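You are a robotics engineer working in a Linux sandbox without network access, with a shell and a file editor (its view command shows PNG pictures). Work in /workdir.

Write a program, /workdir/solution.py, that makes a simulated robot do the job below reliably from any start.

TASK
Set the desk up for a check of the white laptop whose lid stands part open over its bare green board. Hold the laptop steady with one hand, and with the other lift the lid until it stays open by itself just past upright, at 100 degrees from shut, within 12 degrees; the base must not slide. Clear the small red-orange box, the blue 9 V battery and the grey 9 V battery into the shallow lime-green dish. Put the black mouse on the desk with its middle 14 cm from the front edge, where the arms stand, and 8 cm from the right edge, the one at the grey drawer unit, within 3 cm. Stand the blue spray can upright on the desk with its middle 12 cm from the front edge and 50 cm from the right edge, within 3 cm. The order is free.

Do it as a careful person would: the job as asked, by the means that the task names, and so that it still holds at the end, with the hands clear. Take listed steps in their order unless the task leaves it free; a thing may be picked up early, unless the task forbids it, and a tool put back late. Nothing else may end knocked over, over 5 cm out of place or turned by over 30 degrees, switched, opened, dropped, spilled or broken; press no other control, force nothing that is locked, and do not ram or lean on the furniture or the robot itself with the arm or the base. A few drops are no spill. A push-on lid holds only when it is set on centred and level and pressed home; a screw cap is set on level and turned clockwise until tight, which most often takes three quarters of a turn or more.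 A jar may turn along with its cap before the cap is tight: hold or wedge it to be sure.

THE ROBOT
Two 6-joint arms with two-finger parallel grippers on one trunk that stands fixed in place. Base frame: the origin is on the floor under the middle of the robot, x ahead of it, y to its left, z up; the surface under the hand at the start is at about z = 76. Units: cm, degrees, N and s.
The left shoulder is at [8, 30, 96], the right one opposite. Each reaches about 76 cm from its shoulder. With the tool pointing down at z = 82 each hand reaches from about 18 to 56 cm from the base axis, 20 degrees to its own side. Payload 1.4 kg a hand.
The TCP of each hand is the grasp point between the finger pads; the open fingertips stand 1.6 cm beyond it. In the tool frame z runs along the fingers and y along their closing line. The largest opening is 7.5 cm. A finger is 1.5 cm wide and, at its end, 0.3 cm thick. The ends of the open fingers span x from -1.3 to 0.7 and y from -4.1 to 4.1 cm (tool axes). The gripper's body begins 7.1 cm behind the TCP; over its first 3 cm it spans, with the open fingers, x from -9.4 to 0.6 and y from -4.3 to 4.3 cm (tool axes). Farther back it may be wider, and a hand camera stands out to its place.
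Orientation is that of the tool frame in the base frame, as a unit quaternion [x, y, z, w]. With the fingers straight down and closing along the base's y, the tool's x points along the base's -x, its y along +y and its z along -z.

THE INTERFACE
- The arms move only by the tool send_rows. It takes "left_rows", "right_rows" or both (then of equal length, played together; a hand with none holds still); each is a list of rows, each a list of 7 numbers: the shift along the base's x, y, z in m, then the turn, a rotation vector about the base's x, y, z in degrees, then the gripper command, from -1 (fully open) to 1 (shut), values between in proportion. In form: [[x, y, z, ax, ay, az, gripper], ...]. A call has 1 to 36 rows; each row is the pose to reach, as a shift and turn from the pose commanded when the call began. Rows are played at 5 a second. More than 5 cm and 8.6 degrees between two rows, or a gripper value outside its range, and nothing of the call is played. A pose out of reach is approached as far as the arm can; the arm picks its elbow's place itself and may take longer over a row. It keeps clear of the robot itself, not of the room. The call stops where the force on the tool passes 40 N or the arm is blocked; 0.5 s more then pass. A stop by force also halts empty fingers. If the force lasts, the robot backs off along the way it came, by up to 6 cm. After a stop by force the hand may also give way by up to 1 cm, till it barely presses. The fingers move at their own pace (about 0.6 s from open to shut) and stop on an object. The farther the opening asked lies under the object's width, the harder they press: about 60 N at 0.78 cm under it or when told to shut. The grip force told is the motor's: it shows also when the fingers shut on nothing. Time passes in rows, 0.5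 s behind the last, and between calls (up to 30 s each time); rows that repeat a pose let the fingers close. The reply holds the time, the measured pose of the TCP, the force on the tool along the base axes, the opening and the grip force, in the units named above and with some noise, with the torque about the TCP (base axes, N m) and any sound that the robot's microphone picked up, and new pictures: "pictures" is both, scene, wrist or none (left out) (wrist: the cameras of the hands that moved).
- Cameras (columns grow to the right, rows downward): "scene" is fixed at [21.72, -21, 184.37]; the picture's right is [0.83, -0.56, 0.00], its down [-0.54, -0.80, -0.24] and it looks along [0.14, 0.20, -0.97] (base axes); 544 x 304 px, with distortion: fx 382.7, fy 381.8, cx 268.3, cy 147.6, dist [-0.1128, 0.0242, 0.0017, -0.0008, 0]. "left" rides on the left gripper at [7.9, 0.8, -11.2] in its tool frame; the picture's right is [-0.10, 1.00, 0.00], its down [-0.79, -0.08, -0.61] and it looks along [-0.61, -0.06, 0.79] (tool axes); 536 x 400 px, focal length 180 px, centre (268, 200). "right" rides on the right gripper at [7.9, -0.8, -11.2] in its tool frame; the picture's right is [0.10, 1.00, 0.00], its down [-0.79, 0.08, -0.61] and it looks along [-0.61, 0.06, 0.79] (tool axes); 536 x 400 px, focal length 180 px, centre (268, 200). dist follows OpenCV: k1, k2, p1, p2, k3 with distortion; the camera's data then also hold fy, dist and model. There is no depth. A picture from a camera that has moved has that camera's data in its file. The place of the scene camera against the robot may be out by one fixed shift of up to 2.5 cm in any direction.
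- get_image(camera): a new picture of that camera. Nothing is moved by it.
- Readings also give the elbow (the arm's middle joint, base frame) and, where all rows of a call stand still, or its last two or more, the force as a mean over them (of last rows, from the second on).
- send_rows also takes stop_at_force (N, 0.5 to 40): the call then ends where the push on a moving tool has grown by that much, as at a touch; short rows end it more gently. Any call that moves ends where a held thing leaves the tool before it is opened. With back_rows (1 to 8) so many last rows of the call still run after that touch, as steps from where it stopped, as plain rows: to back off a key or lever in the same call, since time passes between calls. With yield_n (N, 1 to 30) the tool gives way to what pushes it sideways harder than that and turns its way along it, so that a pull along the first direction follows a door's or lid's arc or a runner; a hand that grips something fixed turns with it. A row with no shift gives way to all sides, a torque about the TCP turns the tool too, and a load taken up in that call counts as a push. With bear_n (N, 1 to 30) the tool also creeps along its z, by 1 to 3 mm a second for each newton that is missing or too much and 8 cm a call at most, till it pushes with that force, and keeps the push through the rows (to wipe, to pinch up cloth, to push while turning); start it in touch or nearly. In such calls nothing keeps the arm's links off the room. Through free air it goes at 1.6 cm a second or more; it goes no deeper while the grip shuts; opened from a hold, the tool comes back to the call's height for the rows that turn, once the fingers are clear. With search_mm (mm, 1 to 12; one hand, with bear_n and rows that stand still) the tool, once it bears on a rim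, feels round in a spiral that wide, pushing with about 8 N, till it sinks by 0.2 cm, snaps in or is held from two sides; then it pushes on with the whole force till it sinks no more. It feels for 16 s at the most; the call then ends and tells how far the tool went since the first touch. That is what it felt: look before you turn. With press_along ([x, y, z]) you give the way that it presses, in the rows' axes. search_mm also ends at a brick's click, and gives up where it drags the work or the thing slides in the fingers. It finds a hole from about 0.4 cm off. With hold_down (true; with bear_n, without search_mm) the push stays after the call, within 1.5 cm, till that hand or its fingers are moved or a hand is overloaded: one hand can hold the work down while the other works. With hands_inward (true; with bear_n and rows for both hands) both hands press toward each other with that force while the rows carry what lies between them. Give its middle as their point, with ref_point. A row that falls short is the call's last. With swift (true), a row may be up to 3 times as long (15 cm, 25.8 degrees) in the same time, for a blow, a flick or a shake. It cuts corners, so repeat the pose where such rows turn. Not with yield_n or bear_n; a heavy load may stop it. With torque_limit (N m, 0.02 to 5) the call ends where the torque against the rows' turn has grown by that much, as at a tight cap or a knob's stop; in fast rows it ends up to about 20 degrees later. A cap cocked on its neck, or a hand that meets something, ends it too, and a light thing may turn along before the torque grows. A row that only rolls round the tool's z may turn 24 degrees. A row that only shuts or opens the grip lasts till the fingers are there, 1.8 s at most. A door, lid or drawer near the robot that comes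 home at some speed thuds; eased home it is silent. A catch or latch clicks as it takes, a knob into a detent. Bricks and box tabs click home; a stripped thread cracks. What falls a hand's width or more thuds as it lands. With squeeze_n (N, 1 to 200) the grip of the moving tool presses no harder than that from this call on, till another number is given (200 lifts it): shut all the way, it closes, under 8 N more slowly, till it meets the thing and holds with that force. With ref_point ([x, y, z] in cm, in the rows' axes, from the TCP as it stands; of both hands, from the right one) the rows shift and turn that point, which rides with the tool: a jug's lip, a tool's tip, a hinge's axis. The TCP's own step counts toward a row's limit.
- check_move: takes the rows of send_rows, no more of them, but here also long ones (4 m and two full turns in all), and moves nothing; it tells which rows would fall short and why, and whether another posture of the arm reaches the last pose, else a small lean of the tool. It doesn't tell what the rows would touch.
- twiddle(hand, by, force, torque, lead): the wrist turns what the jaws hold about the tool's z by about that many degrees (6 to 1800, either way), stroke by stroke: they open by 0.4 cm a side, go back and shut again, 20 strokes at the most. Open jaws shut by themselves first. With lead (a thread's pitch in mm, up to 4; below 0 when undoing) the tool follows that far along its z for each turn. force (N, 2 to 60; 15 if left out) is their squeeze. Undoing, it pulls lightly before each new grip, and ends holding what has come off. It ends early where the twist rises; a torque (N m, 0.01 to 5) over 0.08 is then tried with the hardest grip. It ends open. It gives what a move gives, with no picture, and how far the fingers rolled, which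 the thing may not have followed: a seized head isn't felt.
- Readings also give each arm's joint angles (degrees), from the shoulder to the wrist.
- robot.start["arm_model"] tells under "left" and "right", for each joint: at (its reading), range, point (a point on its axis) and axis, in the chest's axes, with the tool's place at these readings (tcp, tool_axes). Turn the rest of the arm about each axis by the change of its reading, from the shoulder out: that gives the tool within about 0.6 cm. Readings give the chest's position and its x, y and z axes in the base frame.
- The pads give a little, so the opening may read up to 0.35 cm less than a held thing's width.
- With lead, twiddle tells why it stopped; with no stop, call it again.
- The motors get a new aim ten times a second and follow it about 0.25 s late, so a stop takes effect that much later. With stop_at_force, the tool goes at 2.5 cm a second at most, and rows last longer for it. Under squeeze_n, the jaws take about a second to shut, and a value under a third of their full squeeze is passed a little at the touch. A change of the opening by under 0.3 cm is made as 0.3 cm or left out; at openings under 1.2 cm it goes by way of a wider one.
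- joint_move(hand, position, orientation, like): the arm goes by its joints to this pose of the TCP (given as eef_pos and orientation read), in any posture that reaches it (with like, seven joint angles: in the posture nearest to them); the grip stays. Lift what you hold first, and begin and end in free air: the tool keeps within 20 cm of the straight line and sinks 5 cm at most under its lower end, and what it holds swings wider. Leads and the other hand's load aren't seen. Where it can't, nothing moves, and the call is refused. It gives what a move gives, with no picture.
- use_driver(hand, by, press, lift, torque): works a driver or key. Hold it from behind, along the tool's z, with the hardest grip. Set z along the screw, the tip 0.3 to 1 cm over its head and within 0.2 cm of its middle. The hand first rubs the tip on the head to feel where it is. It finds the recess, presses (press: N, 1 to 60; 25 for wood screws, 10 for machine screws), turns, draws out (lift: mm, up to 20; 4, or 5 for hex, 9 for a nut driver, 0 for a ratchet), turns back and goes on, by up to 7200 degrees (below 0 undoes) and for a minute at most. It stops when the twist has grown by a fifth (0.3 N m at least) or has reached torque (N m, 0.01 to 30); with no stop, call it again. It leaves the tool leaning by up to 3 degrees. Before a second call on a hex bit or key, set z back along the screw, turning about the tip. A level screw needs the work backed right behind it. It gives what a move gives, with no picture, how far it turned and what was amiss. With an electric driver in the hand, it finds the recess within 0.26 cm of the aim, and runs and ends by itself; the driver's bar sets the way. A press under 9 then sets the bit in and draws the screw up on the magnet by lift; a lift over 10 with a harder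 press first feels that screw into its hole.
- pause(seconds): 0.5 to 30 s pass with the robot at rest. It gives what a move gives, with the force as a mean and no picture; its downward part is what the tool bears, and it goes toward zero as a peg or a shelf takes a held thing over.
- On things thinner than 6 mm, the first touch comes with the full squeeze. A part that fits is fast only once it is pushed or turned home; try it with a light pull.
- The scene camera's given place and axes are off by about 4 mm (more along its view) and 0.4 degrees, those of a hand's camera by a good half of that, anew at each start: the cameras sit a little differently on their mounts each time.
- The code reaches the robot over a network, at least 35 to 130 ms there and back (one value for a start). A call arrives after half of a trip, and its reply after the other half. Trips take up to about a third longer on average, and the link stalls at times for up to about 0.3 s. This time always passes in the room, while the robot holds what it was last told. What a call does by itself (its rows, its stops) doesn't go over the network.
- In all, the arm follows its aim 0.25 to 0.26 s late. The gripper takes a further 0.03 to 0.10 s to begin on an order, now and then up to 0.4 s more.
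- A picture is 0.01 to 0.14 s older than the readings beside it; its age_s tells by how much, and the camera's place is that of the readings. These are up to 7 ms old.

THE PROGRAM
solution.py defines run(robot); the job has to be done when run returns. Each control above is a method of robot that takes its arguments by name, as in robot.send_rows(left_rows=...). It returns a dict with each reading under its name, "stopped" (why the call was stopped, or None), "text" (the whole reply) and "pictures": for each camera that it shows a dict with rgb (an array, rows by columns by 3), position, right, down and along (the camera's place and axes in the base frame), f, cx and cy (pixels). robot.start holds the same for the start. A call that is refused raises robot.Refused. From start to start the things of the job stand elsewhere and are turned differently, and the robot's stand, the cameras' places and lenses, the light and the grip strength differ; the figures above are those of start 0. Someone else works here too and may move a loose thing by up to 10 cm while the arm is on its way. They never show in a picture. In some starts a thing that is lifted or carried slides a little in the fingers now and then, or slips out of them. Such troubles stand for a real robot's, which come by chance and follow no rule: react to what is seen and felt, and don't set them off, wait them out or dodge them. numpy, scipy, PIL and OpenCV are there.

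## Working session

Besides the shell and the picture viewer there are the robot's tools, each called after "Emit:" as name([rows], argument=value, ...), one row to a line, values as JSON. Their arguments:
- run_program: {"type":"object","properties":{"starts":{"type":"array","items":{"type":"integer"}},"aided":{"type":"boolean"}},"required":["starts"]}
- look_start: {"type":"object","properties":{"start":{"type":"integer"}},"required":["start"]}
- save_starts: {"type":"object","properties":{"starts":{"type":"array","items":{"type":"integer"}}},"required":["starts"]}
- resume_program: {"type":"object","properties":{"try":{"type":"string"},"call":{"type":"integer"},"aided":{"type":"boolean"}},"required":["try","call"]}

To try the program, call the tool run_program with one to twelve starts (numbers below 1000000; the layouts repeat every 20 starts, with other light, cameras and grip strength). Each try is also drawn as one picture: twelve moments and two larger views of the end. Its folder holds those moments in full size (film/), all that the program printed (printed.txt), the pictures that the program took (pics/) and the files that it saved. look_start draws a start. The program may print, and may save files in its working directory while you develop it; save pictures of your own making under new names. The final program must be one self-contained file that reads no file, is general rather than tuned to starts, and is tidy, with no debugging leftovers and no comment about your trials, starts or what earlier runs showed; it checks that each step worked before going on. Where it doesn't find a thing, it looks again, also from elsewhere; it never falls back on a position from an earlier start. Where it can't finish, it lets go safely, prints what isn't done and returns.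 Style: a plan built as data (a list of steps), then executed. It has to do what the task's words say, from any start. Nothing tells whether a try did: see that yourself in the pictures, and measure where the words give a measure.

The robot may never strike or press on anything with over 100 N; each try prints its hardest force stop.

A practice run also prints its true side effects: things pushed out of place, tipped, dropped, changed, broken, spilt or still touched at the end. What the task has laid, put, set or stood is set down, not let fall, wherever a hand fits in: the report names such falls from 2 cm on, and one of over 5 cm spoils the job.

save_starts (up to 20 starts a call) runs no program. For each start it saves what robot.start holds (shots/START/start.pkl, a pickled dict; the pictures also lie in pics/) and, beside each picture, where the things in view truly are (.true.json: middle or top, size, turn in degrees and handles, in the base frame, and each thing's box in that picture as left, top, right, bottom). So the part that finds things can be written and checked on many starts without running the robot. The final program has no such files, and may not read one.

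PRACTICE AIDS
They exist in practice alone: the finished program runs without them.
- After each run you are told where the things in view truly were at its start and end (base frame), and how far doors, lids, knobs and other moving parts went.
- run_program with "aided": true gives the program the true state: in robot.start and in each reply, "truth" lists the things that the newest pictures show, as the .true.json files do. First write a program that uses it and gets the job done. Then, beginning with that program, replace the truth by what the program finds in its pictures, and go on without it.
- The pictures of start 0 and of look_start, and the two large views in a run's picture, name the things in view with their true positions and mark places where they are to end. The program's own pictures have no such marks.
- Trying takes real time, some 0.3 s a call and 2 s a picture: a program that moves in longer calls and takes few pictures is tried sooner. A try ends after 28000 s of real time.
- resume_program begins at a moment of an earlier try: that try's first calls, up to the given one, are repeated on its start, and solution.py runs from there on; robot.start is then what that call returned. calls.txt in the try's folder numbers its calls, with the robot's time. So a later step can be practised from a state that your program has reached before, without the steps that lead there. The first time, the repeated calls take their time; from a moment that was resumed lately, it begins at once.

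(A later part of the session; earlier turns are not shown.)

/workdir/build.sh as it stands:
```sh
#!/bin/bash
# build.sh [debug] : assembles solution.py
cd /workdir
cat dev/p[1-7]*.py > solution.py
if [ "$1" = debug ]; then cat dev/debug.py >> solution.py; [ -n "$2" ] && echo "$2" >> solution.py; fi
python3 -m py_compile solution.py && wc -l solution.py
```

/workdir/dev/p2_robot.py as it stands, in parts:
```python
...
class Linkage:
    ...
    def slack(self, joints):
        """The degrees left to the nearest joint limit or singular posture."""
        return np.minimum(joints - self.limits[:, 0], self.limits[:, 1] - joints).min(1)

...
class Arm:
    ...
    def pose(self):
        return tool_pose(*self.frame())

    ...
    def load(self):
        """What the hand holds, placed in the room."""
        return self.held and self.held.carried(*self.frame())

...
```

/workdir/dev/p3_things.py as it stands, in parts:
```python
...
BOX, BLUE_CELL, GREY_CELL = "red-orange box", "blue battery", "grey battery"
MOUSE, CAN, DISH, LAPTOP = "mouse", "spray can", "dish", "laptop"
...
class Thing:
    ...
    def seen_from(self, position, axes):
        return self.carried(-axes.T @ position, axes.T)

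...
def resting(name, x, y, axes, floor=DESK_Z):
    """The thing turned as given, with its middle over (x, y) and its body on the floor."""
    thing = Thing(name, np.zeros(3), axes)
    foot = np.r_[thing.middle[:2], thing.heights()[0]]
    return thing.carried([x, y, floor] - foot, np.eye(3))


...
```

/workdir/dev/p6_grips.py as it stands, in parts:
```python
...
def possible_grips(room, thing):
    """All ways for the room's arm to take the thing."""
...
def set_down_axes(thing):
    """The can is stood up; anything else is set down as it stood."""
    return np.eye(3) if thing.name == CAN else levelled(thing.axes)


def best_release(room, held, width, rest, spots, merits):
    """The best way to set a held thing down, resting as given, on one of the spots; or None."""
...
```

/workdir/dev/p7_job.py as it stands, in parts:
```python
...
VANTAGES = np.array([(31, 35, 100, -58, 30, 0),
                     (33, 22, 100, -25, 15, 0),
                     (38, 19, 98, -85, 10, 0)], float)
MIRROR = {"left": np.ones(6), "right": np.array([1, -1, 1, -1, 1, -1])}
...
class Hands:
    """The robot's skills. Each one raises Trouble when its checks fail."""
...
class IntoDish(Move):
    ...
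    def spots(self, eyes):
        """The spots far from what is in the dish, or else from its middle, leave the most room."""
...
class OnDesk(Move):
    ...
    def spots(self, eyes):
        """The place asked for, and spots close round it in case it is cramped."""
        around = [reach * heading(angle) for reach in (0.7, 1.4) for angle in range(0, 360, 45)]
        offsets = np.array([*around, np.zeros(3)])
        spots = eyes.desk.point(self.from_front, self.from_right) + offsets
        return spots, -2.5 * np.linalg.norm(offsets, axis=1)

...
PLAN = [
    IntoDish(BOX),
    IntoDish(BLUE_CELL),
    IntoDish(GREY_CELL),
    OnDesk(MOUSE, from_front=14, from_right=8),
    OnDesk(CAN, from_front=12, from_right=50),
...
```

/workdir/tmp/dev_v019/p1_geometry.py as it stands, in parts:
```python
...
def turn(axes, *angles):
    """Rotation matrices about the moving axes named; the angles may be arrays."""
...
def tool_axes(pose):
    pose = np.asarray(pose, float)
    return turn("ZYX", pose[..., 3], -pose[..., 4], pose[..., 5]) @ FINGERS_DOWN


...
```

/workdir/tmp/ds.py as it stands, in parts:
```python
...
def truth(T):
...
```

Emit:
run_program(starts=[40,41,42,43,44,45,46,47,48,49])

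```text
start 40: the program ran to its end; ended at 291 s after 175 calls; force stops 0; side effects: none; picture: runs/020_start40/film.png
truly, at the start (base frame, cm): opened laptop middle [56.7, -14.3, 76.9], turned -100.0 degrees; laptop lid middle [61.1, -15.1, 85.7], turned to 55.0 degrees (shut 0.0, open 130.0); wireless mouse middle [23.6, -21.0, 77.5], turned -104.0 degrees; bare desk edge top [32.5, 36.0, 76.0], turned -90.0 degrees; small orange box middle [37.7, 11.1, 77.2], turned 172.0 degrees; green parts dish middle [27.3, -4.0, 76.9], turned 72.0 degrees; 9 V battery middle [46.3, 8.8, 78.4], turned -92.0 degrees; 9 V battery middle [42.0, -15.9, 78.4], turned -77.0 degrees; contact cleaner can middle [47.5, 21.3, 81.3], turned 63.0 degrees; spray button middle [47.4, 20.1, 87.7], slid to -0.0 (shut 0.0, open 0.2); touchpad bracket middle [59.8, 40.2, 76.2], turned -94.0 degrees; old toothbrush middle [61.0, 20.7, 77.3], turned 37.0 degrees; keyboard ribbon middle [66.8, 26.5, 77.2], its own corners [[61.8, 27.8, 76.5], [61.8, 25.4, 76.9], [71.8, 25.1, 77.0], [72.0, 27.5, 77.0]], 100% lying open; laptop fan middle [54.9, -4.8, 77.2], turned to 0.0 degrees (shut 0.0, open 360.0); woven work mat middle [72.3, 25.0, 76.1], turned -92.0 degrees; laptop top case middle [73.3, 27.9, 76.8], turned -93.0 degrees
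truly, at the end (base frame, cm): opened laptop middle [56.7, -14.3, 76.9], turned -100.0 degrees; laptop lid middle [67.3, -16.2, 87.1], turned to 97.3 degrees (shut 0.0, open 130.0); wireless mouse middle [34.2, -26.0, 77.5], turned -104.0 degrees; bare desk edge top [32.5, 36.0, 76.0], turned -90.0 degrees; small orange box middle [28.4, -1.0, 77.6], turned 160.0 degrees; green parts dish middle [27.3, -4.0, 76.9], turned 72.0 degrees; 9 V battery middle [29.7, -5.2, 78.8], turned -125.0 degrees; 9 V battery middle [26.5, -7.4, 78.8], turned -106.0 degrees; contact cleaner can middle [32.6, 15.5, 81.3], turned 70.0 degrees; spray button middle [32.6, 14.3, 87.7], slid to -0.0 (shut 0.0, open 0.2); touchpad bracket middle [59.8, 40.2, 76.2], turned -94.0 degrees; old toothbrush middle [61.0, 20.7, 77.3], turned 37.0 degrees; keyboard ribbon middle [66.8, 26.5, 77.2], its own corners [[61.8, 27.8, 76.5], [61.8, 25.4, 76.9], [71.8, 25.1, 77.0], [72.0, 27.5, 77.0]], 100% lying open
truly, parts that move: laptop lid turns from 0 (shut) to 130 (open) degrees: 55 at the start, 54.8 to 97.3 on the way, 97.3 at the end; spray button slides from 0 (shut) to 2 (open) mm: -0 at the start, -0 to -0 on the way, -0 at the end; laptop fan turns from 0 (shut) to 360 (open) degrees: 0 at the start, 0 to 0 on the way, -0 at the end; tape roll turns from 0 (shut) to 360 (open) degrees: -0 at the start, -0 to -0 on the way, -0 at the end
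Step: put the red-orange box into the dish
Step: put the grey battery into the dish
Step: stand the mouse 14 cm from the front edge and 8 cm from the right edge
Step: stand the spray can 12 cm from the front edge and 50 cm from the right edge
Step: put the blue battery into the dish
Step: hold the laptop and lift its lid to 100 degrees
Done: put the red-orange box into the dish
Done: put the blue battery into the dish
Done: put the grey battery into the dish
Done: stand the mouse 14 cm from the front edge and 8 cm from the right edge
Done: stand the spray can 12 cm from the front edge and 50 cm from the right edge
Done: hold the laptop and lift its lid to 100 degrees

start 41: the program ran to its end; ended at 256 s after 165 calls; force stops 0; side effects: none; picture: runs/020_start41/film.png
truly, at the start (base frame, cm): opened laptop middle [61.7, -9.3, 76.9], turned -100.0 degrees; laptop lid middle [66.1, -10.1, 85.7], turned to 55.0 degrees (shut 0.0, open 130.0); wireless mouse middle [29.7, -18.9, 77.5], turned -171.0 degrees; bare desk edge top [37.5, 41.0, 76.0], turned -90.0 degrees; small orange box middle [36.6, 13.8, 77.2], turned -135.0 degrees; green parts dish middle [34.8, 0.8, 76.9], turned -104.0 degrees; 9 V battery middle [59.3, 17.0, 78.4], turned 99.0 degrees; 9 V battery middle [47.0, -4.3, 78.4], turned -114.0 degrees; contact cleaner can middle [52.8, 27.8, 81.3], turned -30.0 degrees; spray button middle [51.6, 28.0, 87.7], slid to -0.0 (shut 0.0, open 0.2); old toothbrush middle [66.0, 25.7, 77.3], turned 37.0 degrees; touchpad bracket middle [64.8, 45.2, 76.2], turned -94.0 degrees; keyboard ribbon middle [71.8, 31.5, 77.2], its own corners [[66.8, 32.8, 76.5], [66.8, 30.4, 76.9], [76.8, 30.1, 77.0], [77.0, 32.5, 77.0]],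 100% lying open; laptop fan middle [59.9, 0.2, 77.2], turned to 0.0 degrees (shut 0.0, open 360.0); woven work mat middle [77.3, 30.0, 76.1], turned -92.0 degrees; red precision screwdriver middle [74.1, 17.9, 76.9], turned 86.0 degrees
truly, at the end (base frame, cm): opened laptop middle [61.6, -9.2, 76.9], turned -100.0 degrees; laptop lid middle [72.3, -11.1, 87.1], turned to 97.4 degrees (shut 0.0, open 130.0); wireless mouse middle [39.0, -21.2, 77.5], turned -171.0 degrees; bare desk edge top [37.5, 41.0, 76.0], turned -90.0 degrees; small orange box middle [35.8, 4.5, 77.6], turned -105.0 degrees; green parts dish middle [34.8, 0.8, 76.9], turned -104.0 degrees; 9 V battery middle [59.3, 17.0, 78.4], turned 99.0 degrees; 9 V battery middle [34.1, -2.5, 78.8], turned -100.0 degrees; contact cleaner can middle [37.3, 20.0, 81.3], turned -36.0 degrees; spray button middle [36.1, 20.3, 87.7], slid to -0.0 (shut 0.0, open 0.2); touchpad bracket middle [64.8, 45.2, 76.2], turned -94.0 degrees; old toothbrush middle [66.0, 25.7, 77.3], turned 37.0 degrees
truly, parts that move: laptop lid turns from 0 (shut) to 130 (open) degrees: 55 at the start, 54.8 to 97.4 on the way, 97.4 at the end; spray button slides from 0 (shut) to 2 (open) mm: -0 at the start, -0 to -0 on the way, -0 at the end; laptop fan turns from 0 (shut) to 360 (open) degrees: 0 at the start, 0 to 0 on the way, -0 at the end; tape roll turns from 0 (shut) to 360 (open) degrees: -0 at the start, -0 to -0 on the way, -0 at the end
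Step: put the red-orange box into the dish
Step: put the grey battery into the dish
Step: stand the mouse 14 cm from the front edge and 8 cm from the right edge
Step: stand the spray can 12 cm from the front edge and 50 cm from the right edge
Step: put the blue battery into the dish
Trouble: there is no room to take the blue battery and set it down
Step: hold the laptop and lift its lid to 100 degrees
Step: put the blue battery into the dish
Trouble: there is no room to take the blue battery and set it down
Step: put the blue battery into the dish
Trouble: there is no room to take the blue battery and set it down
Step: put the blue battery into the dish
Trouble: there is no room to take the blue battery and set it down
Step: put the blue battery into the dish
Trouble: there is no room to take the blue battery and set it down
Step: put the blue battery into the dish
Trouble: there is no room to take the blue battery and set it down
Done: put the red-orange box into the dish
NOT done: put the blue battery into the dish
Done: put the grey battery into the dish
Done: stand the mouse 14 cm from the front edge and 8 cm from the right edge
Done: stand the spray can 12 cm from the front edge and 50 cm from the right edge
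Done: hold the laptop and lift its lid to 100 degrees

start 42: the program ran to its end; ended at 296 s after 189 calls; force stops 0; side effects: none; picture: runs/020_start42/film.png
truly, at the start (base frame, cm): opened laptop middle [61.7, -9.3, 76.9], turned -100.0 degrees; laptop lid middle [66.1, -10.1, 85.7], turned to 55.0 degrees (shut 0.0, open 130.0); wireless mouse middle [30.6, -15.6, 77.5], turned -48.0 degrees; bare desk edge top [37.5, 41.0, 76.0], turned -90.0 degrees; small orange box middle [40.0, 29.1, 77.2], turned -51.0 degrees; green parts dish middle [35.2, 4.3, 76.9], turned -79.0 degrees; 9 V battery middle [43.8, 22.9, 78.4], turned 178.0 degrees; 9 V battery middle [37.7, -14.3, 78.4], turned 98.0 degrees; contact cleaner can middle [53.1, 22.9, 81.3], turned -105.0 degrees; spray button middle [53.0, 24.1, 87.7], slid to -0.0 (shut 0.0, open 0.2); old toothbrush middle [66.0, 25.7, 77.3], turned 37.0 degrees; touchpad bracket middle [64.8, 45.2, 76.2], turned -94.0 degrees; keyboard ribbon middle [71.8, 31.5, 77.2], its own corners [[66.8, 32.8, 76.5], [66.8, 30.4, 76.9], [76.8, 30.1, 77.0], [77.0, 32.5, 77.0]], 100% lying open; laptop fan middle [59.9, 0.2, 77.2], turned to 0.0 degrees (shut 0.0, open 360.0); woven work mat middle [77.3, 30.0, 76.1], turned -92.0 degrees; red precision screwdriver middle [74.1, 17.9, 76.9], turned 86.0 degrees
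truly, at the end (base frame, cm): opened laptop middle [61.6, -9.2, 76.9], turned -100.0 degrees; laptop lid middle [72.3, -11.2, 87.1], turned to 97.7 degrees (shut 0.0, open 130.0); wireless mouse middle [39.0, -20.7, 77.5], turned -61.0 degrees; bare desk edge top [37.5, 41.0, 76.0], turned -90.0 degrees; small orange box middle [34.8, 8.1, 77.6], turned -84.0 degrees; green parts dish middle [35.2, 4.3, 76.9], turned -79.0 degrees; 9 V battery middle [36.2, 0.4, 78.8], turned 96.0 degrees; 9 V battery middle [35.3, 4.5, 78.8], turned -175.0 degrees; contact cleaner can middle [37.1, 21.3, 81.3], turned -107.0 degrees; spray button middle [37.0, 22.5, 87.7], slid to -0.0 (shut 0.0, open 0.2); old toothbrush middle [66.0, 25.7, 77.3], turned 37.0 degrees; touchpad bracket middle [64.8, 45.2, 76.2], turned -94.0 degrees
truly, parts that move: laptop lid turns from 0 (shut) to 130 (open) degrees: 55 at the start, 54.8 to 97.7 on the way, 97.7 at the end; spray button slides from 0 (shut) to 2 (open) mm: -0 at the start, -0 to -0 on the way, -0 at the end; laptop fan turns from 0 (shut) to 360 (open) degrees: 0 at the start, 0 to 0 on the way, -0 at the end; tape roll turns from 0 (shut) to 360 (open) degrees: -0 at the start, -0 to -0 on the way, -0 at the end
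Step: put the red-orange box into the dish
Step: put the blue battery into the dish
Step: put the grey battery into the dish
Step: stand the mouse 14 cm from the front edge and 8 cm from the right edge
Step: stand the spray can 12 cm from the front edge and 50 cm from the right edge
Step: hold the laptop and lift its lid to 100 degrees
Done: put the red-orange box into the dish
Done: put the blue battery into the dish
Done: put the grey battery into the dish
Done: stand the mouse 14 cm from the front edge and 8 cm from the right edge
Done: stand the spray can 12 cm from the front edge and 50 cm from the right edge
Done: hold the laptop and lift its lid to 100 degrees

start 43: the program ran to its end; ended at 299 s after 179 calls; force stops 0; side effects: none; picture: runs/020_start43/film.png
truly, at the start (base frame, cm): opened laptop middle [51.7, -14.3, 76.9], turned -100.0 degrees; laptop lid middle [56.1, -15.1, 85.7], turned to 55.0 degrees (shut 0.0, open 130.0); wireless mouse middle [19.0, -11.7, 77.5], turned -73.0 degrees; bare desk edge top [27.5, 36.0, 76.0], turned -90.0 degrees; small orange box middle [35.2, 14.2, 77.2], turned -50.0 degrees; green parts dish middle [22.5, 3.3, 76.9], turned -168.0 degrees; 9 V battery middle [33.8, 4.5, 78.4], turned 165.0 degrees; 9 V battery middle [29.6, -6.6, 78.4], turned 13.0 degrees; contact cleaner can middle [41.9, 22.0, 81.3], turned 122.0 degrees; spray button middle [42.9, 21.2, 87.7], slid to -0.0 (shut 0.0, open 0.2); old toothbrush middle [56.0, 20.7, 77.3], turned 37.0 degrees; touchpad bracket middle [54.8, 40.2, 76.2], turned -94.0 degrees; keyboard ribbon middle [61.8, 26.5, 77.2], its own corners [[56.8, 27.8, 76.5], [56.8, 25.4, 76.9], [66.8, 25.1, 77.0], [67.0, 27.5, 77.0]], 100%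 lying open; woven work mat middle [67.3, 25.0, 76.1], turned -92.0 degrees; laptop top case middle [68.3, 27.9, 76.8], turned -93.0 degrees; laptop fan middle [49.9, -4.8, 77.2], turned to 0.0 degrees (shut 0.0, open 360.0)
truly, at the end (base frame, cm): opened laptop middle [51.6, -14.2, 76.9], turned -100.0 degrees; laptop lid middle [62.5, -16.2, 87.0], turned to 98.9 degrees (shut 0.0, open 130.0); wireless mouse middle [29.2, -25.9, 77.5], turned -74.0 degrees; small orange box middle [26.6, 4.1, 77.6], turned 10.0 degrees; green parts dish middle [22.5, 3.3, 76.9], turned -168.0 degrees; 9 V battery middle [19.6, 2.5, 78.8], turned -179.0 degrees; 9 V battery middle [22.5, 3.3, 78.8], turned -71.0 degrees; contact cleaner can middle [27.0, 16.1, 81.3], turned 98.0 degrees; spray button middle [27.6, 15.1, 87.7], slid to -0.0 (shut 0.0, open 0.2); touchpad bracket middle [54.8, 40.2, 76.2], turned -94.0 degrees; old toothbrush middle [56.0, 20.7, 77.3], turned 37.0 degrees; keyboard ribbon middle [61.8, 26.5, 77.2], its own corners [[56.8, 27.8, 76.5], [56.8, 25.4, 76.9], [66.8, 25.1, 77.0], [67.0, 27.5, 77.0]], 100% lying open; laptop fan middle [49.9, -4.7, 77.2], turned to -0.0 degrees (shut 0.0, open 360.0); laptop top case middle [68.3, 27.9, 76.8], turned -93.0 degrees; woven work mat middle [67.3, 25.0, 76.1], turned -92.0 degrees; dead cell bin middle [71.0, -54.0, 100.2], turned -90.0 degrees
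truly, parts that move: laptop lid turns from 0 (shut) to 130 (open) degrees: 55 at the start, 54.8 to 98.9 on the way, 98.9 at the end; spray button slides from 0 (shut) to 2 (open) mm: -0 at the start, -0 to -0 on the way, -0 at the end; laptop fan turns from 0 (shut) to 360 (open) degrees: 0 at the start, 0 to 0 on the way, -0 at the end; tape roll turns from 0 (shut) to 360 (open) degrees: -0 at the start, -0 to -0 on the way, -0 at the end
Step: put the red-orange box into the dish
Step: put the blue battery into the dish
Step: put the grey battery into the dish
Step: stand the spray can 12 cm from the front edge and 50 cm from the right edge
Step: stand the mouse 14 cm from the front edge and 8 cm from the right edge
Step: hold the laptop and lift its lid to 100 degrees
Done: put the red-orange box into the dish
Done: put the blue battery into the dish
Done: put the grey battery into the dish
Done: stand the mouse 14 cm from the front edge and 8 cm from the right edge
Done: stand the spray can 12 cm from the front edge and 50 cm from the right edge
Done: hold the laptop and lift its lid to 100 degrees

start 44: the program ran to its end; ended at 330 s after 188 calls; force stops 0; side effects: none; picture: runs/020_start44/film.png
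truly, at the start (base frame, cm): opened laptop middle [56.7, -14.3, 76.9], turned -100.0 degrees; laptop lid middle [61.1, -15.1, 85.7], turned to 55.0 degrees (shut 0.0, open 130.0); wireless mouse middle [23.3, -20.9, 77.5], turned -127.0 degrees; bare desk edge top [32.5, 36.0, 76.0], turned -90.0 degrees; small orange box middle [30.3, 8.9, 77.2], turned -32.0 degrees; green parts dish middle [33.7, -5.7, 76.9], turned 8.0 degrees; 9 V battery middle [47.1, 9.4, 78.4], turned 44.0 degrees; 9 V battery middle [39.6, -19.1, 78.4], turned 97.0 degrees; contact cleaner can middle [47.8, 21.9, 81.3], turned -8.0 degrees; spray button middle [46.6, 21.7, 87.7], slid to -0.0 (shut 0.0, open 0.2); old toothbrush middle [61.0, 20.7, 77.3], turned 37.0 degrees; touchpad bracket middle [59.8, 40.2, 76.2], turned -94.0 degrees; keyboard ribbon middle [66.8, 26.5, 77.2], its own corners [[61.8, 27.8, 76.5], [61.8, 25.4, 76.9], [71.8, 25.1, 77.0], [72.0, 27.5, 77.0]], 100% lying open; laptop fan middle [54.9, -4.8, 77.2], turned to 0.0 degrees (shut 0.0, open 360.0); woven work mat middle [72.3, 25.0, 76.1], turned -92.0 degrees; laptop top case middle [73.3, 27.9, 76.8], turned -93.0 degrees
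truly, at the end (base frame, cm): opened laptop middle [56.7, -14.3, 76.9], turned -100.0 degrees; laptop lid middle [67.4, -16.2, 87.0], turned to 98.4 degrees (shut 0.0, open 130.0); wireless mouse middle [34.2, -26.2, 77.5], turned -128.0 degrees; bare desk edge top [32.5, 36.0, 76.0], turned -90.0 degrees; small orange box middle [37.6, -5.4, 77.6], turned 14.0 degrees; green parts dish middle [33.7, -5.7, 76.9], turned 8.0 degrees; 9 V battery middle [30.2, -6.7, 78.8], turned 15.0 degrees; 9 V battery middle [33.6, -5.6, 78.8], turned 5.0 degrees; contact cleaner can middle [32.2, 15.4, 81.3], turned -5.0 degrees; spray button middle [31.0, 15.1, 87.7], slid to -0.0 (shut 0.0, open 0.2); touchpad bracket middle [59.8, 40.2, 76.2], turned -94.0 degrees; old toothbrush middle [61.0, 20.7, 77.3], turned 37.0 degrees; keyboard ribbon middle [66.8, 26.5, 77.2], its own corners [[61.8, 27.8, 76.5], [61.8, 25.4, 76.9], [71.8, 25.1, 77.0], [72.0, 27.5, 77.0]], 100% lying open
truly, parts that move: laptop lid turns from 0 (shut) to 130 (open) degrees: 55 at the start, 54.8 to 98.4 on the way, 98.4 at the end; spray button slides from 0 (shut) to 2 (open) mm: -0 at the start, -0 to -0 on the way, -0 at the end; laptop fan turns from 0 (shut) to 360 (open) degrees: 0 at the start, 0 to 0 on the way, -0 at the end; tape roll turns from 0 (shut) to 360 (open) degrees: -0 at the start, -0 to -0 on the way, -0 at the end
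Step: put the red-orange box into the dish
Step: put the blue battery into the dish
Step: put the grey battery into the dish
Step: stand the mouse 14 cm from the front edge and 8 cm from the right edge
Step: stand the spray can 12 cm from the front edge and 50 cm from the right edge
Step: hold the laptop and lift its lid to 100 degrees
Done: put the red-orange box into the dish
Done: put the blue battery into the dish
Done: put the grey battery into the dish
Done: stand the mouse 14 cm from the front edge and 8 cm from the right edge
Done: stand the spray can 12 cm from the front edge and 50 cm from the right edge
Done: hold the laptop and lift its lid to 100 degrees

start 45: the program ran to its end; ended at 312 s after 186 calls; force stops 0; side effects: none; picture: runs/020_start45/film.png
truly, at the start (base frame, cm): opened laptop middle [51.7, -14.3, 76.9], turned -100.0 degrees; laptop lid middle [56.1, -15.1, 85.7], turned to 55.0 degrees (shut 0.0, open 130.0); wireless mouse middle [25.4, -18.5, 77.5], turned 167.0 degrees; bare desk edge top [27.5, 36.0, 76.0], turned -90.0 degrees; small orange box middle [33.4, -0.3, 77.2], turned 42.0 degrees; green parts dish middle [21.4, -4.1, 76.9], turned -68.0 degrees; 9 V battery middle [35.3, 20.7, 78.4], turned -161.0 degrees; 9 V battery middle [32.9, -17.5, 78.4], turned 149.0 degrees; contact cleaner can middle [43.0, 16.9, 81.3], turned -104.0 degrees; spray button middle [42.9, 18.1, 87.7], slid to -0.0 (shut 0.0, open 0.2); old toothbrush middle [56.0, 20.7, 77.3], turned 37.0 degrees; touchpad bracket middle [54.8, 40.2, 76.2], turned -94.0 degrees; keyboard ribbon middle [61.8, 26.5, 77.2], its own corners [[56.8, 27.8, 76.5], [56.8, 25.4, 76.9], [66.8, 25.1, 77.0], [67.0, 27.5, 77.0]],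 100% lying open; woven work mat middle [67.3, 25.0, 76.1], turned -92.0 degrees; laptop top case middle [68.3, 27.9, 76.8], turned -93.0 degrees; laptop fan middle [49.9, -4.8, 77.2], turned to 0.0 degrees (shut 0.0, open 360.0)
truly, at the end (base frame, cm): opened laptop middle [51.7, -14.2, 76.9], turned -100.0 degrees; laptop lid middle [62.0, -16.2, 87.1], turned to 95.4 degrees (shut 0.0, open 130.0); wireless mouse middle [29.2, -26.1, 77.5], turned 168.0 degrees; small orange box middle [22.8, -7.1, 77.6], turned 40.0 degrees; green parts dish middle [21.4, -4.1, 76.9], turned -68.0 degrees; 9 V battery middle [22.1, -1.4, 78.8], turned 114.0 degrees; 9 V battery middle [19.8, -1.7, 78.8], turned 137.0 degrees; contact cleaner can middle [27.4, 15.6, 81.3], turned -95.0 degrees; spray button middle [27.1, 16.8, 87.7], slid to -0.0 (shut 0.0, open 0.2); touchpad bracket middle [54.8, 40.2, 76.2], turned -94.0 degrees; old toothbrush middle [56.0, 20.7, 77.3], turned 37.0 degrees; keyboard ribbon middle [61.8, 26.5, 77.2], its own corners [[56.8, 27.8, 76.5], [56.8, 25.4, 76.9], [66.8, 25.1, 77.0], [67.0, 27.5, 77.0]], 100% lying open; laptop fan middle [49.9, -4.7, 77.2], turned to 0.0 degrees (shut 0.0, open 360.0); laptop top case middle [68.3, 27.9, 76.8], turned -93.0 degrees; woven work mat middle [67.3, 25.0, 76.1], turned -92.0 degrees; dead cell bin middle [71.0, -54.0, 100.2], turned -90.0 degrees
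truly, parts that move: laptop lid turns from 0 (shut) to 130 (open) degrees: 55 at the start, 54.8 to 95.4 on the way, 95.4 at the end; spray button slides from 0 (shut) to 2 (open) mm: -0 at the start, -0 to -0 on the way, -0 at the end; laptop fan turns from 0 (shut) to 360 (open) degrees: 0 at the start, 0 to 0 on the way, 0 at the end; tape roll turns from 0 (shut) to 360 (open) degrees: -0 at the start, -0 to -0 on the way, -0 at the end
Step: put the red-orange box into the dish
Step: put the grey battery into the dish
Step: stand the mouse 14 cm from the front edge and 8 cm from the right edge
Step: put the blue battery into the dish
Step: stand the spray can 12 cm from the front edge and 50 cm from the right edge
Step: hold the laptop and lift its lid to 100 degrees
Done: put the red-orange box into the dish
Done: put the blue battery into the dish
Done: put the grey battery into the dish
Done: stand the mouse 14 cm from the front edge and 8 cm from the right edge
Done: stand the spray can 12 cm from the front edge and 50 cm from the right edge
Done: hold the laptop and lift its lid to 100 degrees

start 46: the program ran to its end; ended at 336 s after 202 calls; force stops 0; side effects: none; picture: runs/020_start46/film.png
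truly, at the start (base frame, cm): opened laptop middle [61.7, -9.3, 76.9], turned -100.0 degrees; laptop lid middle [66.1, -10.1, 85.7], turned to 55.0 degrees (shut 0.0, open 130.0); wireless mouse middle [27.5, -10.3, 77.5], turned -7.0 degrees; bare desk edge top [37.5, 41.0, 76.0], turned -90.0 degrees; small orange box middle [46.3, 26.2, 77.2], turned -177.0 degrees; green parts dish middle [33.5, 6.4, 76.9], turned -119.0 degrees; 9 V battery middle [53.7, 11.3, 78.4], turned 9.0 degrees; 9 V battery middle [41.2, -9.6, 78.4], turned -101.0 degrees; contact cleaner can middle [52.6, 27.7, 81.3], turned 174.0 degrees; spray button middle [53.8, 28.0, 87.7], slid to -0.0 (shut 0.0, open 0.2); old toothbrush middle [66.0, 25.7, 77.3], turned 37.0 degrees; touchpad bracket middle [64.8, 45.2, 76.2], turned -94.0 degrees; keyboard ribbon middle [71.8, 31.5, 77.2], its own corners [[66.8, 32.8, 76.5], [66.8, 30.4, 76.9], [76.8, 30.1, 77.0], [77.0, 32.5, 77.0]], 100% lying open; laptop fan middle [59.9, 0.2, 77.2], turned to 0.0 degrees (shut 0.0, open 360.0); woven work mat middle [77.3, 30.0, 76.1], turned -92.0 degrees; red precision screwdriver middle [74.1, 17.9, 76.9], turned 86.0 degrees
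truly, at the end (base frame, cm): opened laptop middle [61.7, -9.3, 76.9], turned -100.0 degrees; laptop lid middle [72.4, -11.2, 87.1], turned to 98.0 degrees (shut 0.0, open 130.0); wireless mouse middle [39.3, -21.2, 77.5], turned -7.0 degrees; bare desk edge top [37.5, 41.0, 76.0], turned -90.0 degrees; small orange box middle [33.7, 6.7, 77.6], turned 74.0 degrees; green parts dish middle [33.5, 6.4, 76.9], turned -119.0 degrees; 9 V battery middle [35.4, 9.5, 78.8], turned 60.0 degrees; 9 V battery middle [31.9, 3.0, 78.8], turned -114.0 degrees; contact cleaner can middle [37.3, 20.5, 81.3], turned 177.0 degrees; spray button middle [38.5, 20.9, 87.7], slid to -0.0 (shut 0.0, open 0.2); old toothbrush middle [66.0, 25.7, 77.3], turned 37.0 degrees; touchpad bracket middle [64.8, 45.2, 76.2], turned -94.0 degrees
truly, parts that move: laptop lid turns from 0 (shut) to 130 (open) degrees: 55 at the start, 54.8 to 98 on the way, 98 at the end; spray button slides from 0 (shut) to 2 (open) mm: -0 at the start, -0 to -0 on the way, -0 at the end; laptop fan turns from 0 (shut) to 360 (open) degrees: 0 at the start, 0 to 0 on the way, -0 at the end; tape roll turns from 0 (shut) to 360 (open) degrees: -0 at the start, -0 to -0 on the way, -0 at the end
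Step: put the blue battery into the dish
Step: put the grey battery into the dish
Step: stand the mouse 14 cm from the front edge and 8 cm from the right edge
Step: put the red-orange box into the dish
Step: stand the spray can 12 cm from the front edge and 50 cm from the right edge
Step: hold the laptop and lift its lid to 100 degrees
Done: put the red-orange box into the dish
Done: put the blue battery into the dish
Done: put the grey battery into the dish
Done: stand the mouse 14 cm from the front edge and 8 cm from the right edge
Done: stand the spray can 12 cm from the front edge and 50 cm from the right edge
Done: hold the laptop and lift its lid to 100 degrees

start 47: the program ran to its end; ended at 331 s after 186 calls; force stops 0; side effects: none; picture: runs/020_start47/film.png
truly, at the start (base frame, cm): opened laptop middle [51.7, -14.3, 76.9], turned -100.0 degrees; laptop lid middle [56.1, -15.1, 85.7], turned to 55.0 degrees (shut 0.0, open 130.0); wireless mouse middle [22.9, -20.9, 77.5], turned -169.0 degrees; bare desk edge top [27.5, 36.0, 76.0], turned -90.0 degrees; small orange box middle [35.1, 18.8, 77.2], turned -12.0 degrees; green parts dish middle [27.6, -5.5, 76.9], turned -164.0 degrees; 9 V battery middle [34.5, 5.8, 78.4], turned 111.0 degrees; 9 V battery middle [36.4, -22.3, 78.4], turned -5.0 degrees; contact cleaner can middle [44.6, 16.5, 81.3], turned -155.0 degrees; spray button middle [45.5, 17.4, 87.7], slid to -0.0 (shut 0.0, open 0.2); touchpad bracket middle [54.8, 40.2, 76.2], turned -94.0 degrees; old toothbrush middle [56.0, 20.7, 77.3], turned 37.0 degrees; keyboard ribbon middle [61.8, 26.5, 77.2], its own corners [[56.8, 27.8, 76.5], [56.8, 25.4, 76.9], [66.8, 25.1, 77.0], [67.0, 27.5, 77.0]],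 100% lying open; woven work mat middle [67.3, 25.0, 76.1], turned -92.0 degrees; laptop top case middle [68.3, 27.9, 76.8], turned -93.0 degrees; laptop fan middle [49.9, -4.8, 77.2], turned to 0.0 degrees (shut 0.0, open 360.0)
truly, at the end (base frame, cm): opened laptop middle [51.7, -14.3, 76.9], turned -100.0 degrees; laptop lid middle [62.2, -16.2, 87.1], turned to 97.1 degrees (shut 0.0, open 130.0); wireless mouse middle [29.7, -25.8, 77.5], turned -170.0 degrees; bare desk edge top [27.5, 36.0, 76.0], turned -90.0 degrees; small orange box middle [31.1, -4.9, 77.6], turned -56.0 degrees; green parts dish middle [27.6, -5.5, 76.9], turned -164.0 degrees; 9 V battery middle [23.4, -7.3, 78.8], turned -160.0 degrees; 9 V battery middle [27.1, -5.4, 78.8], turned 34.0 degrees; contact cleaner can middle [27.8, 16.2, 81.3], turned -139.0 degrees; spray button middle [28.4, 17.2, 87.7], slid to -0.0 (shut 0.0, open 0.2); touchpad bracket middle [54.8, 40.2, 76.2], turned -94.0 degrees; old toothbrush middle [56.0, 20.7, 77.3], turned 37.0 degrees; keyboard ribbon middle [61.8, 26.5, 77.2], its own corners [[56.8, 27.8, 76.5], [56.8, 25.4, 76.9], [66.8, 25.1, 77.0], [67.0, 27.5, 77.0]], 100% lying open; laptop fan middle [49.9, -4.8, 77.2], turned to -0.0 degrees (shut 0.0, open 360.0); laptop top case middle [68.3, 27.9, 76.8], turned -93.0 degrees; woven work mat middle [67.3, 25.0, 76.1], turned -92.0 degrees
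truly, parts that move: laptop lid turns from 0 (shut) to 130 (open) degrees: 55 at the start, 54.8 to 97.1 on the way, 97.1 at the end; spray button slides from 0 (shut) to 2 (open) mm: -0 at the start, -0 to -0 on the way, -0 at the end; laptop fan turns from 0 (shut) to 360 (open) degrees: 0 at the start, 0 to 0 on the way, -0 at the end; tape roll turns from 0 (shut) to 360 (open) degrees: -0 at the start, -0 to -0 on the way, -0 at the end
Step: put the red-orange box into the dish
Step: put the blue battery into the dish
Step: put the grey battery into the dish
Step: stand the mouse 14 cm from the front edge and 8 cm from the right edge
Step: stand the spray can 12 cm from the front edge and 50 cm from the right edge
Step: hold the laptop and lift its lid to 100 degrees
Done: put the red-orange box into the dish
Done: put the blue battery into the dish
Done: put the grey battery into the dish
Done: stand the mouse 14 cm from the front edge and 8 cm from the right edge
Done: stand the spray can 12 cm from the front edge and 50 cm from the right edge
Done: hold the laptop and lift its lid to 100 degrees

start 48: the program ran to its end; ended at 297 s after 175 calls; force stops 0; side effects: none; picture: runs/020_start48/film.png
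truly, at the start (base frame, cm): opened laptop middle [61.7, -9.3, 76.9], turned -100.0 degrees; laptop lid middle [66.1, -10.1, 85.7], turned to 55.0 degrees (shut 0.0, open 130.0); wireless mouse middle [29.6, -16.7, 77.5], turned -47.0 degrees; bare desk edge top [37.5, 41.0, 76.0], turned -90.0 degrees; small orange box middle [42.7, 8.7, 77.2], turned -128.0 degrees; green parts dish middle [30.8, 4.1, 76.9], turned 174.0 degrees; 9 V battery middle [45.2, 16.1, 78.4], turned 5.0 degrees; 9 V battery middle [35.0, -6.4, 78.4], turned 110.0 degrees; contact cleaner can middle [54.1, 26.6, 81.3], turned -94.0 degrees; spray button middle [53.8, 27.8, 87.7], slid to -0.0 (shut 0.0, open 0.2); old toothbrush middle [66.0, 25.7, 77.3], turned 37.0 degrees; touchpad bracket middle [64.8, 45.2, 76.2], turned -94.0 degrees; keyboard ribbon middle [71.8, 31.5, 77.2], its own corners [[66.8, 32.8, 76.5], [66.8, 30.4, 76.9], [76.8, 30.1, 77.0], [77.0, 32.5, 77.0]], 100% lying open; laptop fan middle [59.9, 0.2, 77.2], turned to 0.0 degrees (shut 0.0, open 360.0); woven work mat middle [77.3, 30.0, 76.1], turned -92.0 degrees; red precision screwdriver middle [74.1, 17.9, 76.9], turned 86.0 degrees
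truly, at the end (base frame, cm): opened laptop middle [61.7, -9.3, 76.9], turned -100.0 degrees; laptop lid middle [72.1, -11.2, 87.1], turned to 96.5 degrees (shut 0.0, open 130.0); wireless mouse middle [38.9, -20.7, 77.5], turned -47.0 degrees; bare desk edge top [37.5, 41.0, 76.0], turned -90.0 degrees; small orange box middle [34.2, 3.8, 77.6], turned -101.0 degrees; green parts dish middle [30.8, 4.1, 76.9], turned 175.0 degrees; 9 V battery middle [28.8, 4.5, 78.8], turned -3.0 degrees; 9 V battery middle [28.8, 2.0, 78.8], turned 95.0 degrees; contact cleaner can middle [37.6, 20.8, 81.3], turned -94.0 degrees; spray button middle [37.3, 22.0, 87.7], slid to -0.0 (shut 0.0, open 0.2); old toothbrush middle [66.0, 25.7, 77.3], turned 37.0 degrees; touchpad bracket middle [64.8, 45.2, 76.2], turned -94.0 degrees
truly, parts that move: laptop lid turns from 0 (shut) to 130 (open) degrees: 55 at the start, 54.8 to 96.5 on the way, 96.5 at the end; spray button slides from 0 (shut) to 2 (open) mm: -0 at the start, -0 to -0 on the way, -0 at the end; laptop fan turns from 0 (shut) to 360 (open) degrees: 0 at the start, 0 to 0 on the way, 0 at the end; tape roll turns from 0 (shut) to 360 (open) degrees: -0 at the start, -0 to -0 on the way, -0 at the end
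Step: put the red-orange box into the dish
Step: put the blue battery into the dish
Step: put the grey battery into the dish
Step: stand the mouse 14 cm from the front edge and 8 cm from the right edge
Step: stand the spray can 12 cm from the front edge and 50 cm from the right edge
Step: hold the laptop and lift its lid to 100 degrees
Done: put the red-orange box into the dish
Done: put the blue battery into the dish
Done: put the grey battery into the dish
Done: stand the mouse 14 cm from the front edge and 8 cm from the right edge
Done: stand the spray can 12 cm from the front edge and 50 cm from the right edge
Done: hold the laptop and lift its lid to 100 degrees

start 49: the program ran to its end; ended at 317 s after 196 calls; force stops 0; side effects: none; picture: runs/020_start49/film.png
truly, at the start (base frame, cm): opened laptop middle [56.7, -14.3, 76.9], turned -100.0 degrees; laptop lid middle [61.1, -15.1, 85.7], turned to 55.0 degrees (shut 0.0, open 130.0); wireless mouse middle [29.0, -17.0, 77.5], turned -90.0 degrees; bare desk edge top [32.5, 36.0, 76.0], turned -90.0 degrees; small orange box middle [43.0, 14.5, 77.2], turned 102.0 degrees; green parts dish middle [27.5, -6.4, 76.9], turned 7.0 degrees; 9 V battery middle [45.6, 4.1, 78.4], turned -22.0 degrees; 9 V battery middle [37.6, -19.8, 78.4], turned -69.0 degrees; contact cleaner can middle [49.3, 23.7, 81.3], turned -106.0 degrees; spray button middle [49.2, 24.9, 87.7], slid to -0.0 (shut 0.0, open 0.2); old toothbrush middle [61.0, 20.7, 77.3], turned 37.0 degrees; touchpad bracket middle [59.8, 40.2, 76.2], turned -94.0 degrees; keyboard ribbon middle [66.8, 26.5, 77.2], its own corners [[61.8, 27.8, 76.5], [61.8, 25.4, 76.9], [71.8, 25.1, 77.0], [72.0, 27.5, 77.0]], 100%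 lying open; laptop fan middle [54.9, -4.8, 77.2], turned to 0.0 degrees (shut 0.0, open 360.0); woven work mat middle [72.3, 25.0, 76.1], turned -92.0 degrees; laptop top case middle [73.3, 27.9, 76.8], turned -93.0 degrees
truly, at the end (base frame, cm): opened laptop middle [56.7, -14.3, 76.9], turned -100.0 degrees; laptop lid middle [67.5, -16.2, 87.1], turned to 98.3 degrees (shut 0.0, open 130.0); wireless mouse middle [33.8, -26.1, 77.5], turned -90.0 degrees; bare desk edge top [32.5, 36.0, 76.0], turned -90.0 degrees; small orange box middle [31.0, -6.5, 77.6], turned -169.0 degrees; green parts dish middle [27.5, -6.4, 76.9], turned 7.0 degrees; 9 V battery middle [23.6, -7.2, 78.8], turned -4.0 degrees; 9 V battery middle [27.3, -6.6, 78.8], turned 169.0 degrees; contact cleaner can middle [32.2, 16.1, 81.3], turned -109.0 degrees; spray button middle [32.2, 17.3, 87.7], slid to -0.0 (shut 0.0, open 0.2); touchpad bracket middle [59.8, 40.2, 76.2], turned -94.0 degrees; old toothbrush middle [61.0, 20.7, 77.3], turned 37.0 degrees; keyboard ribbon middle [66.8, 26.5, 77.2], its own corners [[61.8, 27.8, 76.5], [61.8, 25.4, 76.9], [71.8, 25.1, 77.0], [72.0, 27.5, 77.0]], 100% lying open
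truly, parts that move: laptop lid turns from 0 (shut) to 130 (open) degrees: 55 at the start, 54.8 to 98.3 on the way, 98.3 at the end; spray button slides from 0 (shut) to 2 (open) mm: -0 at the start, -0 to -0 on the way, -0 at the end; laptop fan turns from 0 (shut) to 360 (open) degrees: 0 at the start, 0 to 0 on the way, 0 at the end; tape roll turns from 0 (shut) to 360 (open) degrees: -0 at the start, -0 to -0 on the way, -0 at the end
Step: put the red-orange box into the dish
Step: put the blue battery into the dish
Step: put the grey battery into the dish
Step: stand the mouse 14 cm from the front edge and 8 cm from the right edge
Step: stand the spray can 12 cm from the front edge and 50 cm from the right edge
Step: hold the laptop and lift its lid to 100 degrees
Done: put the red-orange box into the dish
Done: put the blue battery into the dish
Done: put the grey battery into the dish
Done: stand the mouse 14 cm from the front edge and 8 cm from the right edge
Done: stand the spray can 12 cm from the front edge and 50 cm from the right edge
Done: hold the laptop and lift its lid to 100 degrees
```

View /workdir/runs/020_start41/film.png

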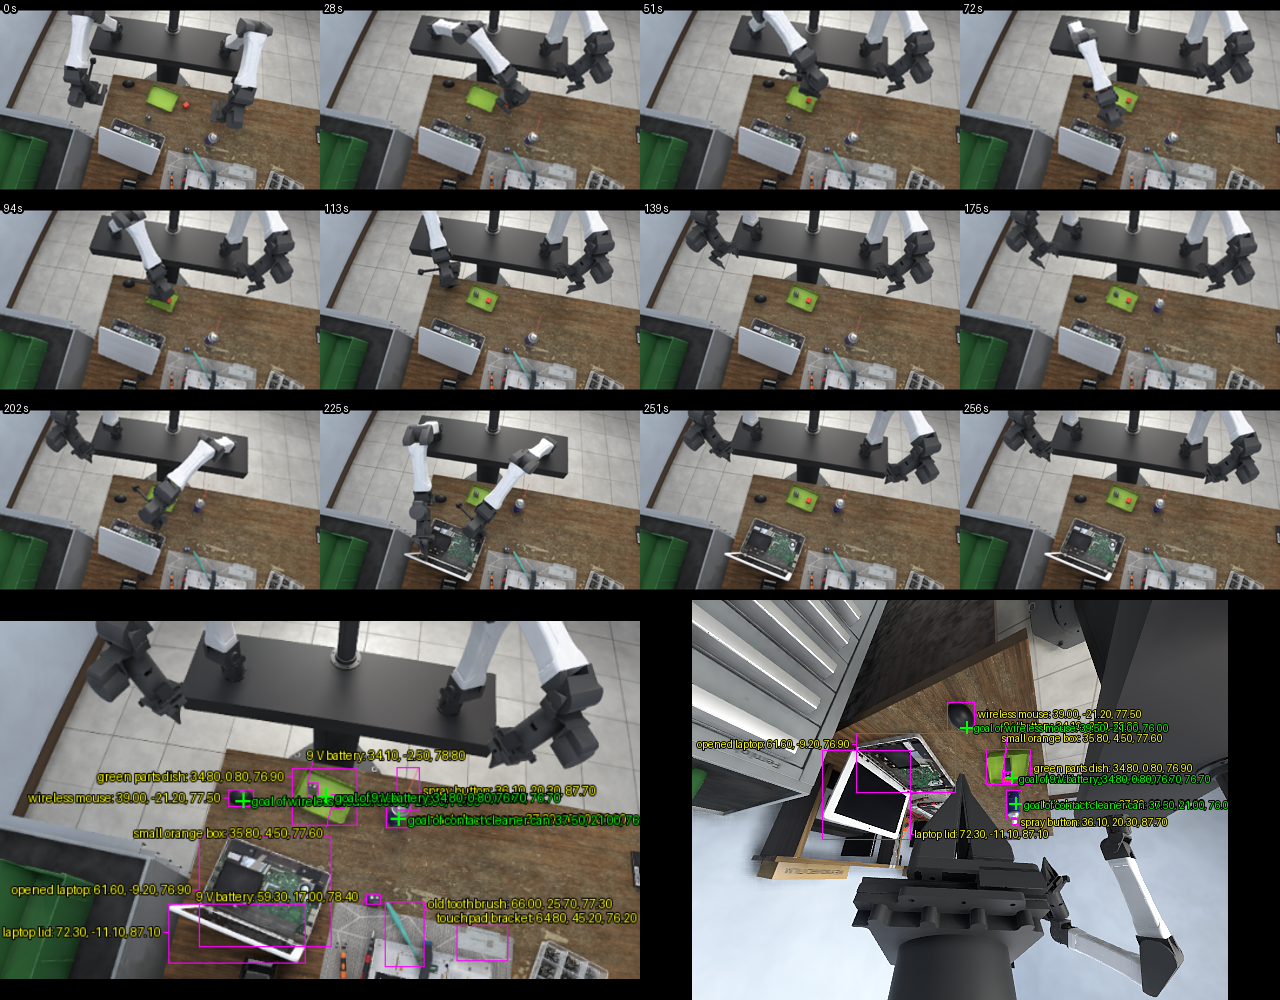

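```bash
cd /workdir/tmp; cat > t20.py <<'E'
from ds import *
np.set_printoptions(precision=1,suppress=True,linewidth=200)
class R: Refused=ValueError
st,T=load(1); r=R(); r.start=st; H=Hands(r); E=H.eyes; E.things,E.desk=truth(T)
print({n:t.middle for n,t in E.things.items()})
def put(a,p): a.read_position,a.read_axes=p[:3].copy(),tool_axes(p)
for a in H.arms: put(a,VANTAGES[0]*MIRROR[a.side])
E.things[BLUE_CELL]=resting(BLUE_CELL,59.3,17.0,turn('Z',99))
E.things[CAN]=resting(CAN,37.3,20,turn('Z',-36+180))
E.things[BOX]=resting(BOX,35.8,4.5,turn('Z',-105),76.4)
E.things[GREY_CELL]=resting(GREY_CELL,34.1,-2.5,turn('Z',-100),76.4)
E.things[MOUSE]=resting(MOUSE,39,-21.2,turn('Z',-171))
step=PLAN[1]; th=E.things[BLUE_CELL]
for arm in H.arms:
    room=H.room(arm,BLUE_CELL); G=possible_grips(room,th); print(arm.side,len(G))
    for g in sorted(G,key=lambda g:-g.merit)[:12]:
        held=th.seen_from(g.pose[:3],tool_axes(g.pose))
        rel=best_release(room,held,g.width,set_down_axes(th),*step.spots(E))
        print(g.pose,g.opening,round(g.merit,1),room.slack(np.array([g.pose,g.above])),rel and (rel.pose,round(rel.merit,1)))
arm=H.arms[0]
for yaw in (-81,9,99,189):
  print(yaw,[ (p,H.room(arm).slack(np.array([[59.3,17,78.7,yaw,p,0],[59.3,17,83.5,yaw,p,0]])).round(0)) for p in (-20,0,20,30,40,50,60)])
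E
python3 t20.py
```

```text
{'laptop': array([61.7, -9.3, 76.9]), 'mouse': array([ 29.7, -18.9,  77.5]), 'red-orange box': array([36.6, 13.8, 77.2]), 'dish': array([34.8,  0.8, 76. ]), 'spray can': array([52.8, 27.8, 80.5]), 'blue battery': array([59.3, 17. , 78.4]), 'grey battery': array([47. , -4.3, 78.4])}
left 13
[ 59.2  17.5  78.7 -81.   40.    0. ] 5.2 4.3 [20.9 15.2] (array([  35. ,    1.3,   79.1, -111. ,   40. ,    0. ]), np.float64(11.8))
[ 59.2  17.5  79.9 -81.   40.    0. ] 5.2 3.5 [19.8 15.2] (array([ 32.5,   1.9,  80.3, -96. ,  40. ,   0. ]), np.float64(12.9))
[  59.3   16.9   78.7 -261.   -20.     0. ] 5.2 3.1 [14.4 12.6] (array([ 34.7,   0.7,  79.1,  69. , -20. ,   0. ]), np.float64(10.4))
[  59.3   16.9   79.9 -261.   -20.     0. ] 5.2 2.9 [14.4 12.6] (array([ 37.1,   0.1,  80.3,  69. , -20. ,   0. ]), np.float64(11.6))
[  59.3   16.9   79.9 -261.   -30.     0. ] 5.2 2.8 [16.2 16.2] (array([ 37.1,   0.2,  80.3,  69. , -30. ,   0. ]), np.float64(11.7))
[58.8 16.9 79.9  9.  30.   0. ] 6.0 1.8 [41.7 38.5] (array([ 34.8,   1.3,  80.3, -96. ,  30. ,   0. ]), np.float64(13.0))
[  59.3   16.9   78.7 -261.   -30.     0. ] 5.2 1.6 [16.2 16.2] (array([ 34.8,   0.7,  79.1,  69. , -30. ,   0. ]), np.float64(10.2))
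[58.8 16.9 79.9  9.  40.   0. ] 6.0 1.5 [53.4 53.4] (array([  35.1,    1.8,   80.3, -111. ,   40. ,    0. ]), np.float64(12.7))
[58.9 16.9 79.9  9.  20.   0. ] 6.0 1.4 [19.  13.3] (array([ 34.8,   1.2,  80.3, -96. ,  20. ,   0. ]), np.float64(12.9))
[58.8 16.9 78.7  9.  30.   0. ] 3.9000000000000004 1.2 [42.4 38.5] (array([ 34.8,   1.3,  79.1, -96. ,  30. ,   0. ]), np.float64(12.2))
[  59.3   17.    79.9 -261.   -40.     0. ] 5.2 1.2 [17.6 17.6] (array([ 37.1,   0.2,  80.3,  69. , -40. ,   0. ]), np.float64(11.5))
[58.8 16.9 78.7  9.  40.   0. ] 3.9000000000000004 0.9 [53.4 53.4] (array([  35.1,    1.8,   79.1, -111. ,   40. ,    0. ]), np.float64(12.0))
right 0
-81 [(-20, array([-15., -15.])), (0, array([-15., -15.])), (20, array([-15., -15.])), (30, array([10., -1.])), (40, array([20., 14.])), (50, array([22., 22.])), (60, array([11., 11.]))]
9 [(-20, array([-15., -15.])), (0, array([-15., -15.])), (20, array([17.,  9.])), (30, array([41., 36.])), (40, array([54., 53.])), (50, array([49., 49.])), (60, array([45., 45.]))]
99 [(-20, array([15., 13.])), (0, array([-15., -15.])), (20, array([-15., -15.])), (30, array([-15., -15.])), (40, array([-16., -20.])), (50, array([-23., -27.])), (60, array([-32., -36.]))]
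189 [(-20, array([-36., -36.])), (0, array([-37., -37.])), (20, array([-41., -41.])), (30, array([-44., -44.])), (40, array([-46., -46.])), (50, array([-49., -49.])), (60, array([-52., -52.]))]
```

```bash
cd /workdir; cp solution.py tmp/solution_v020.py; cp -r dev tmp/dev_v020; ./build.sh debug
```

```text
1883 solution.py
```

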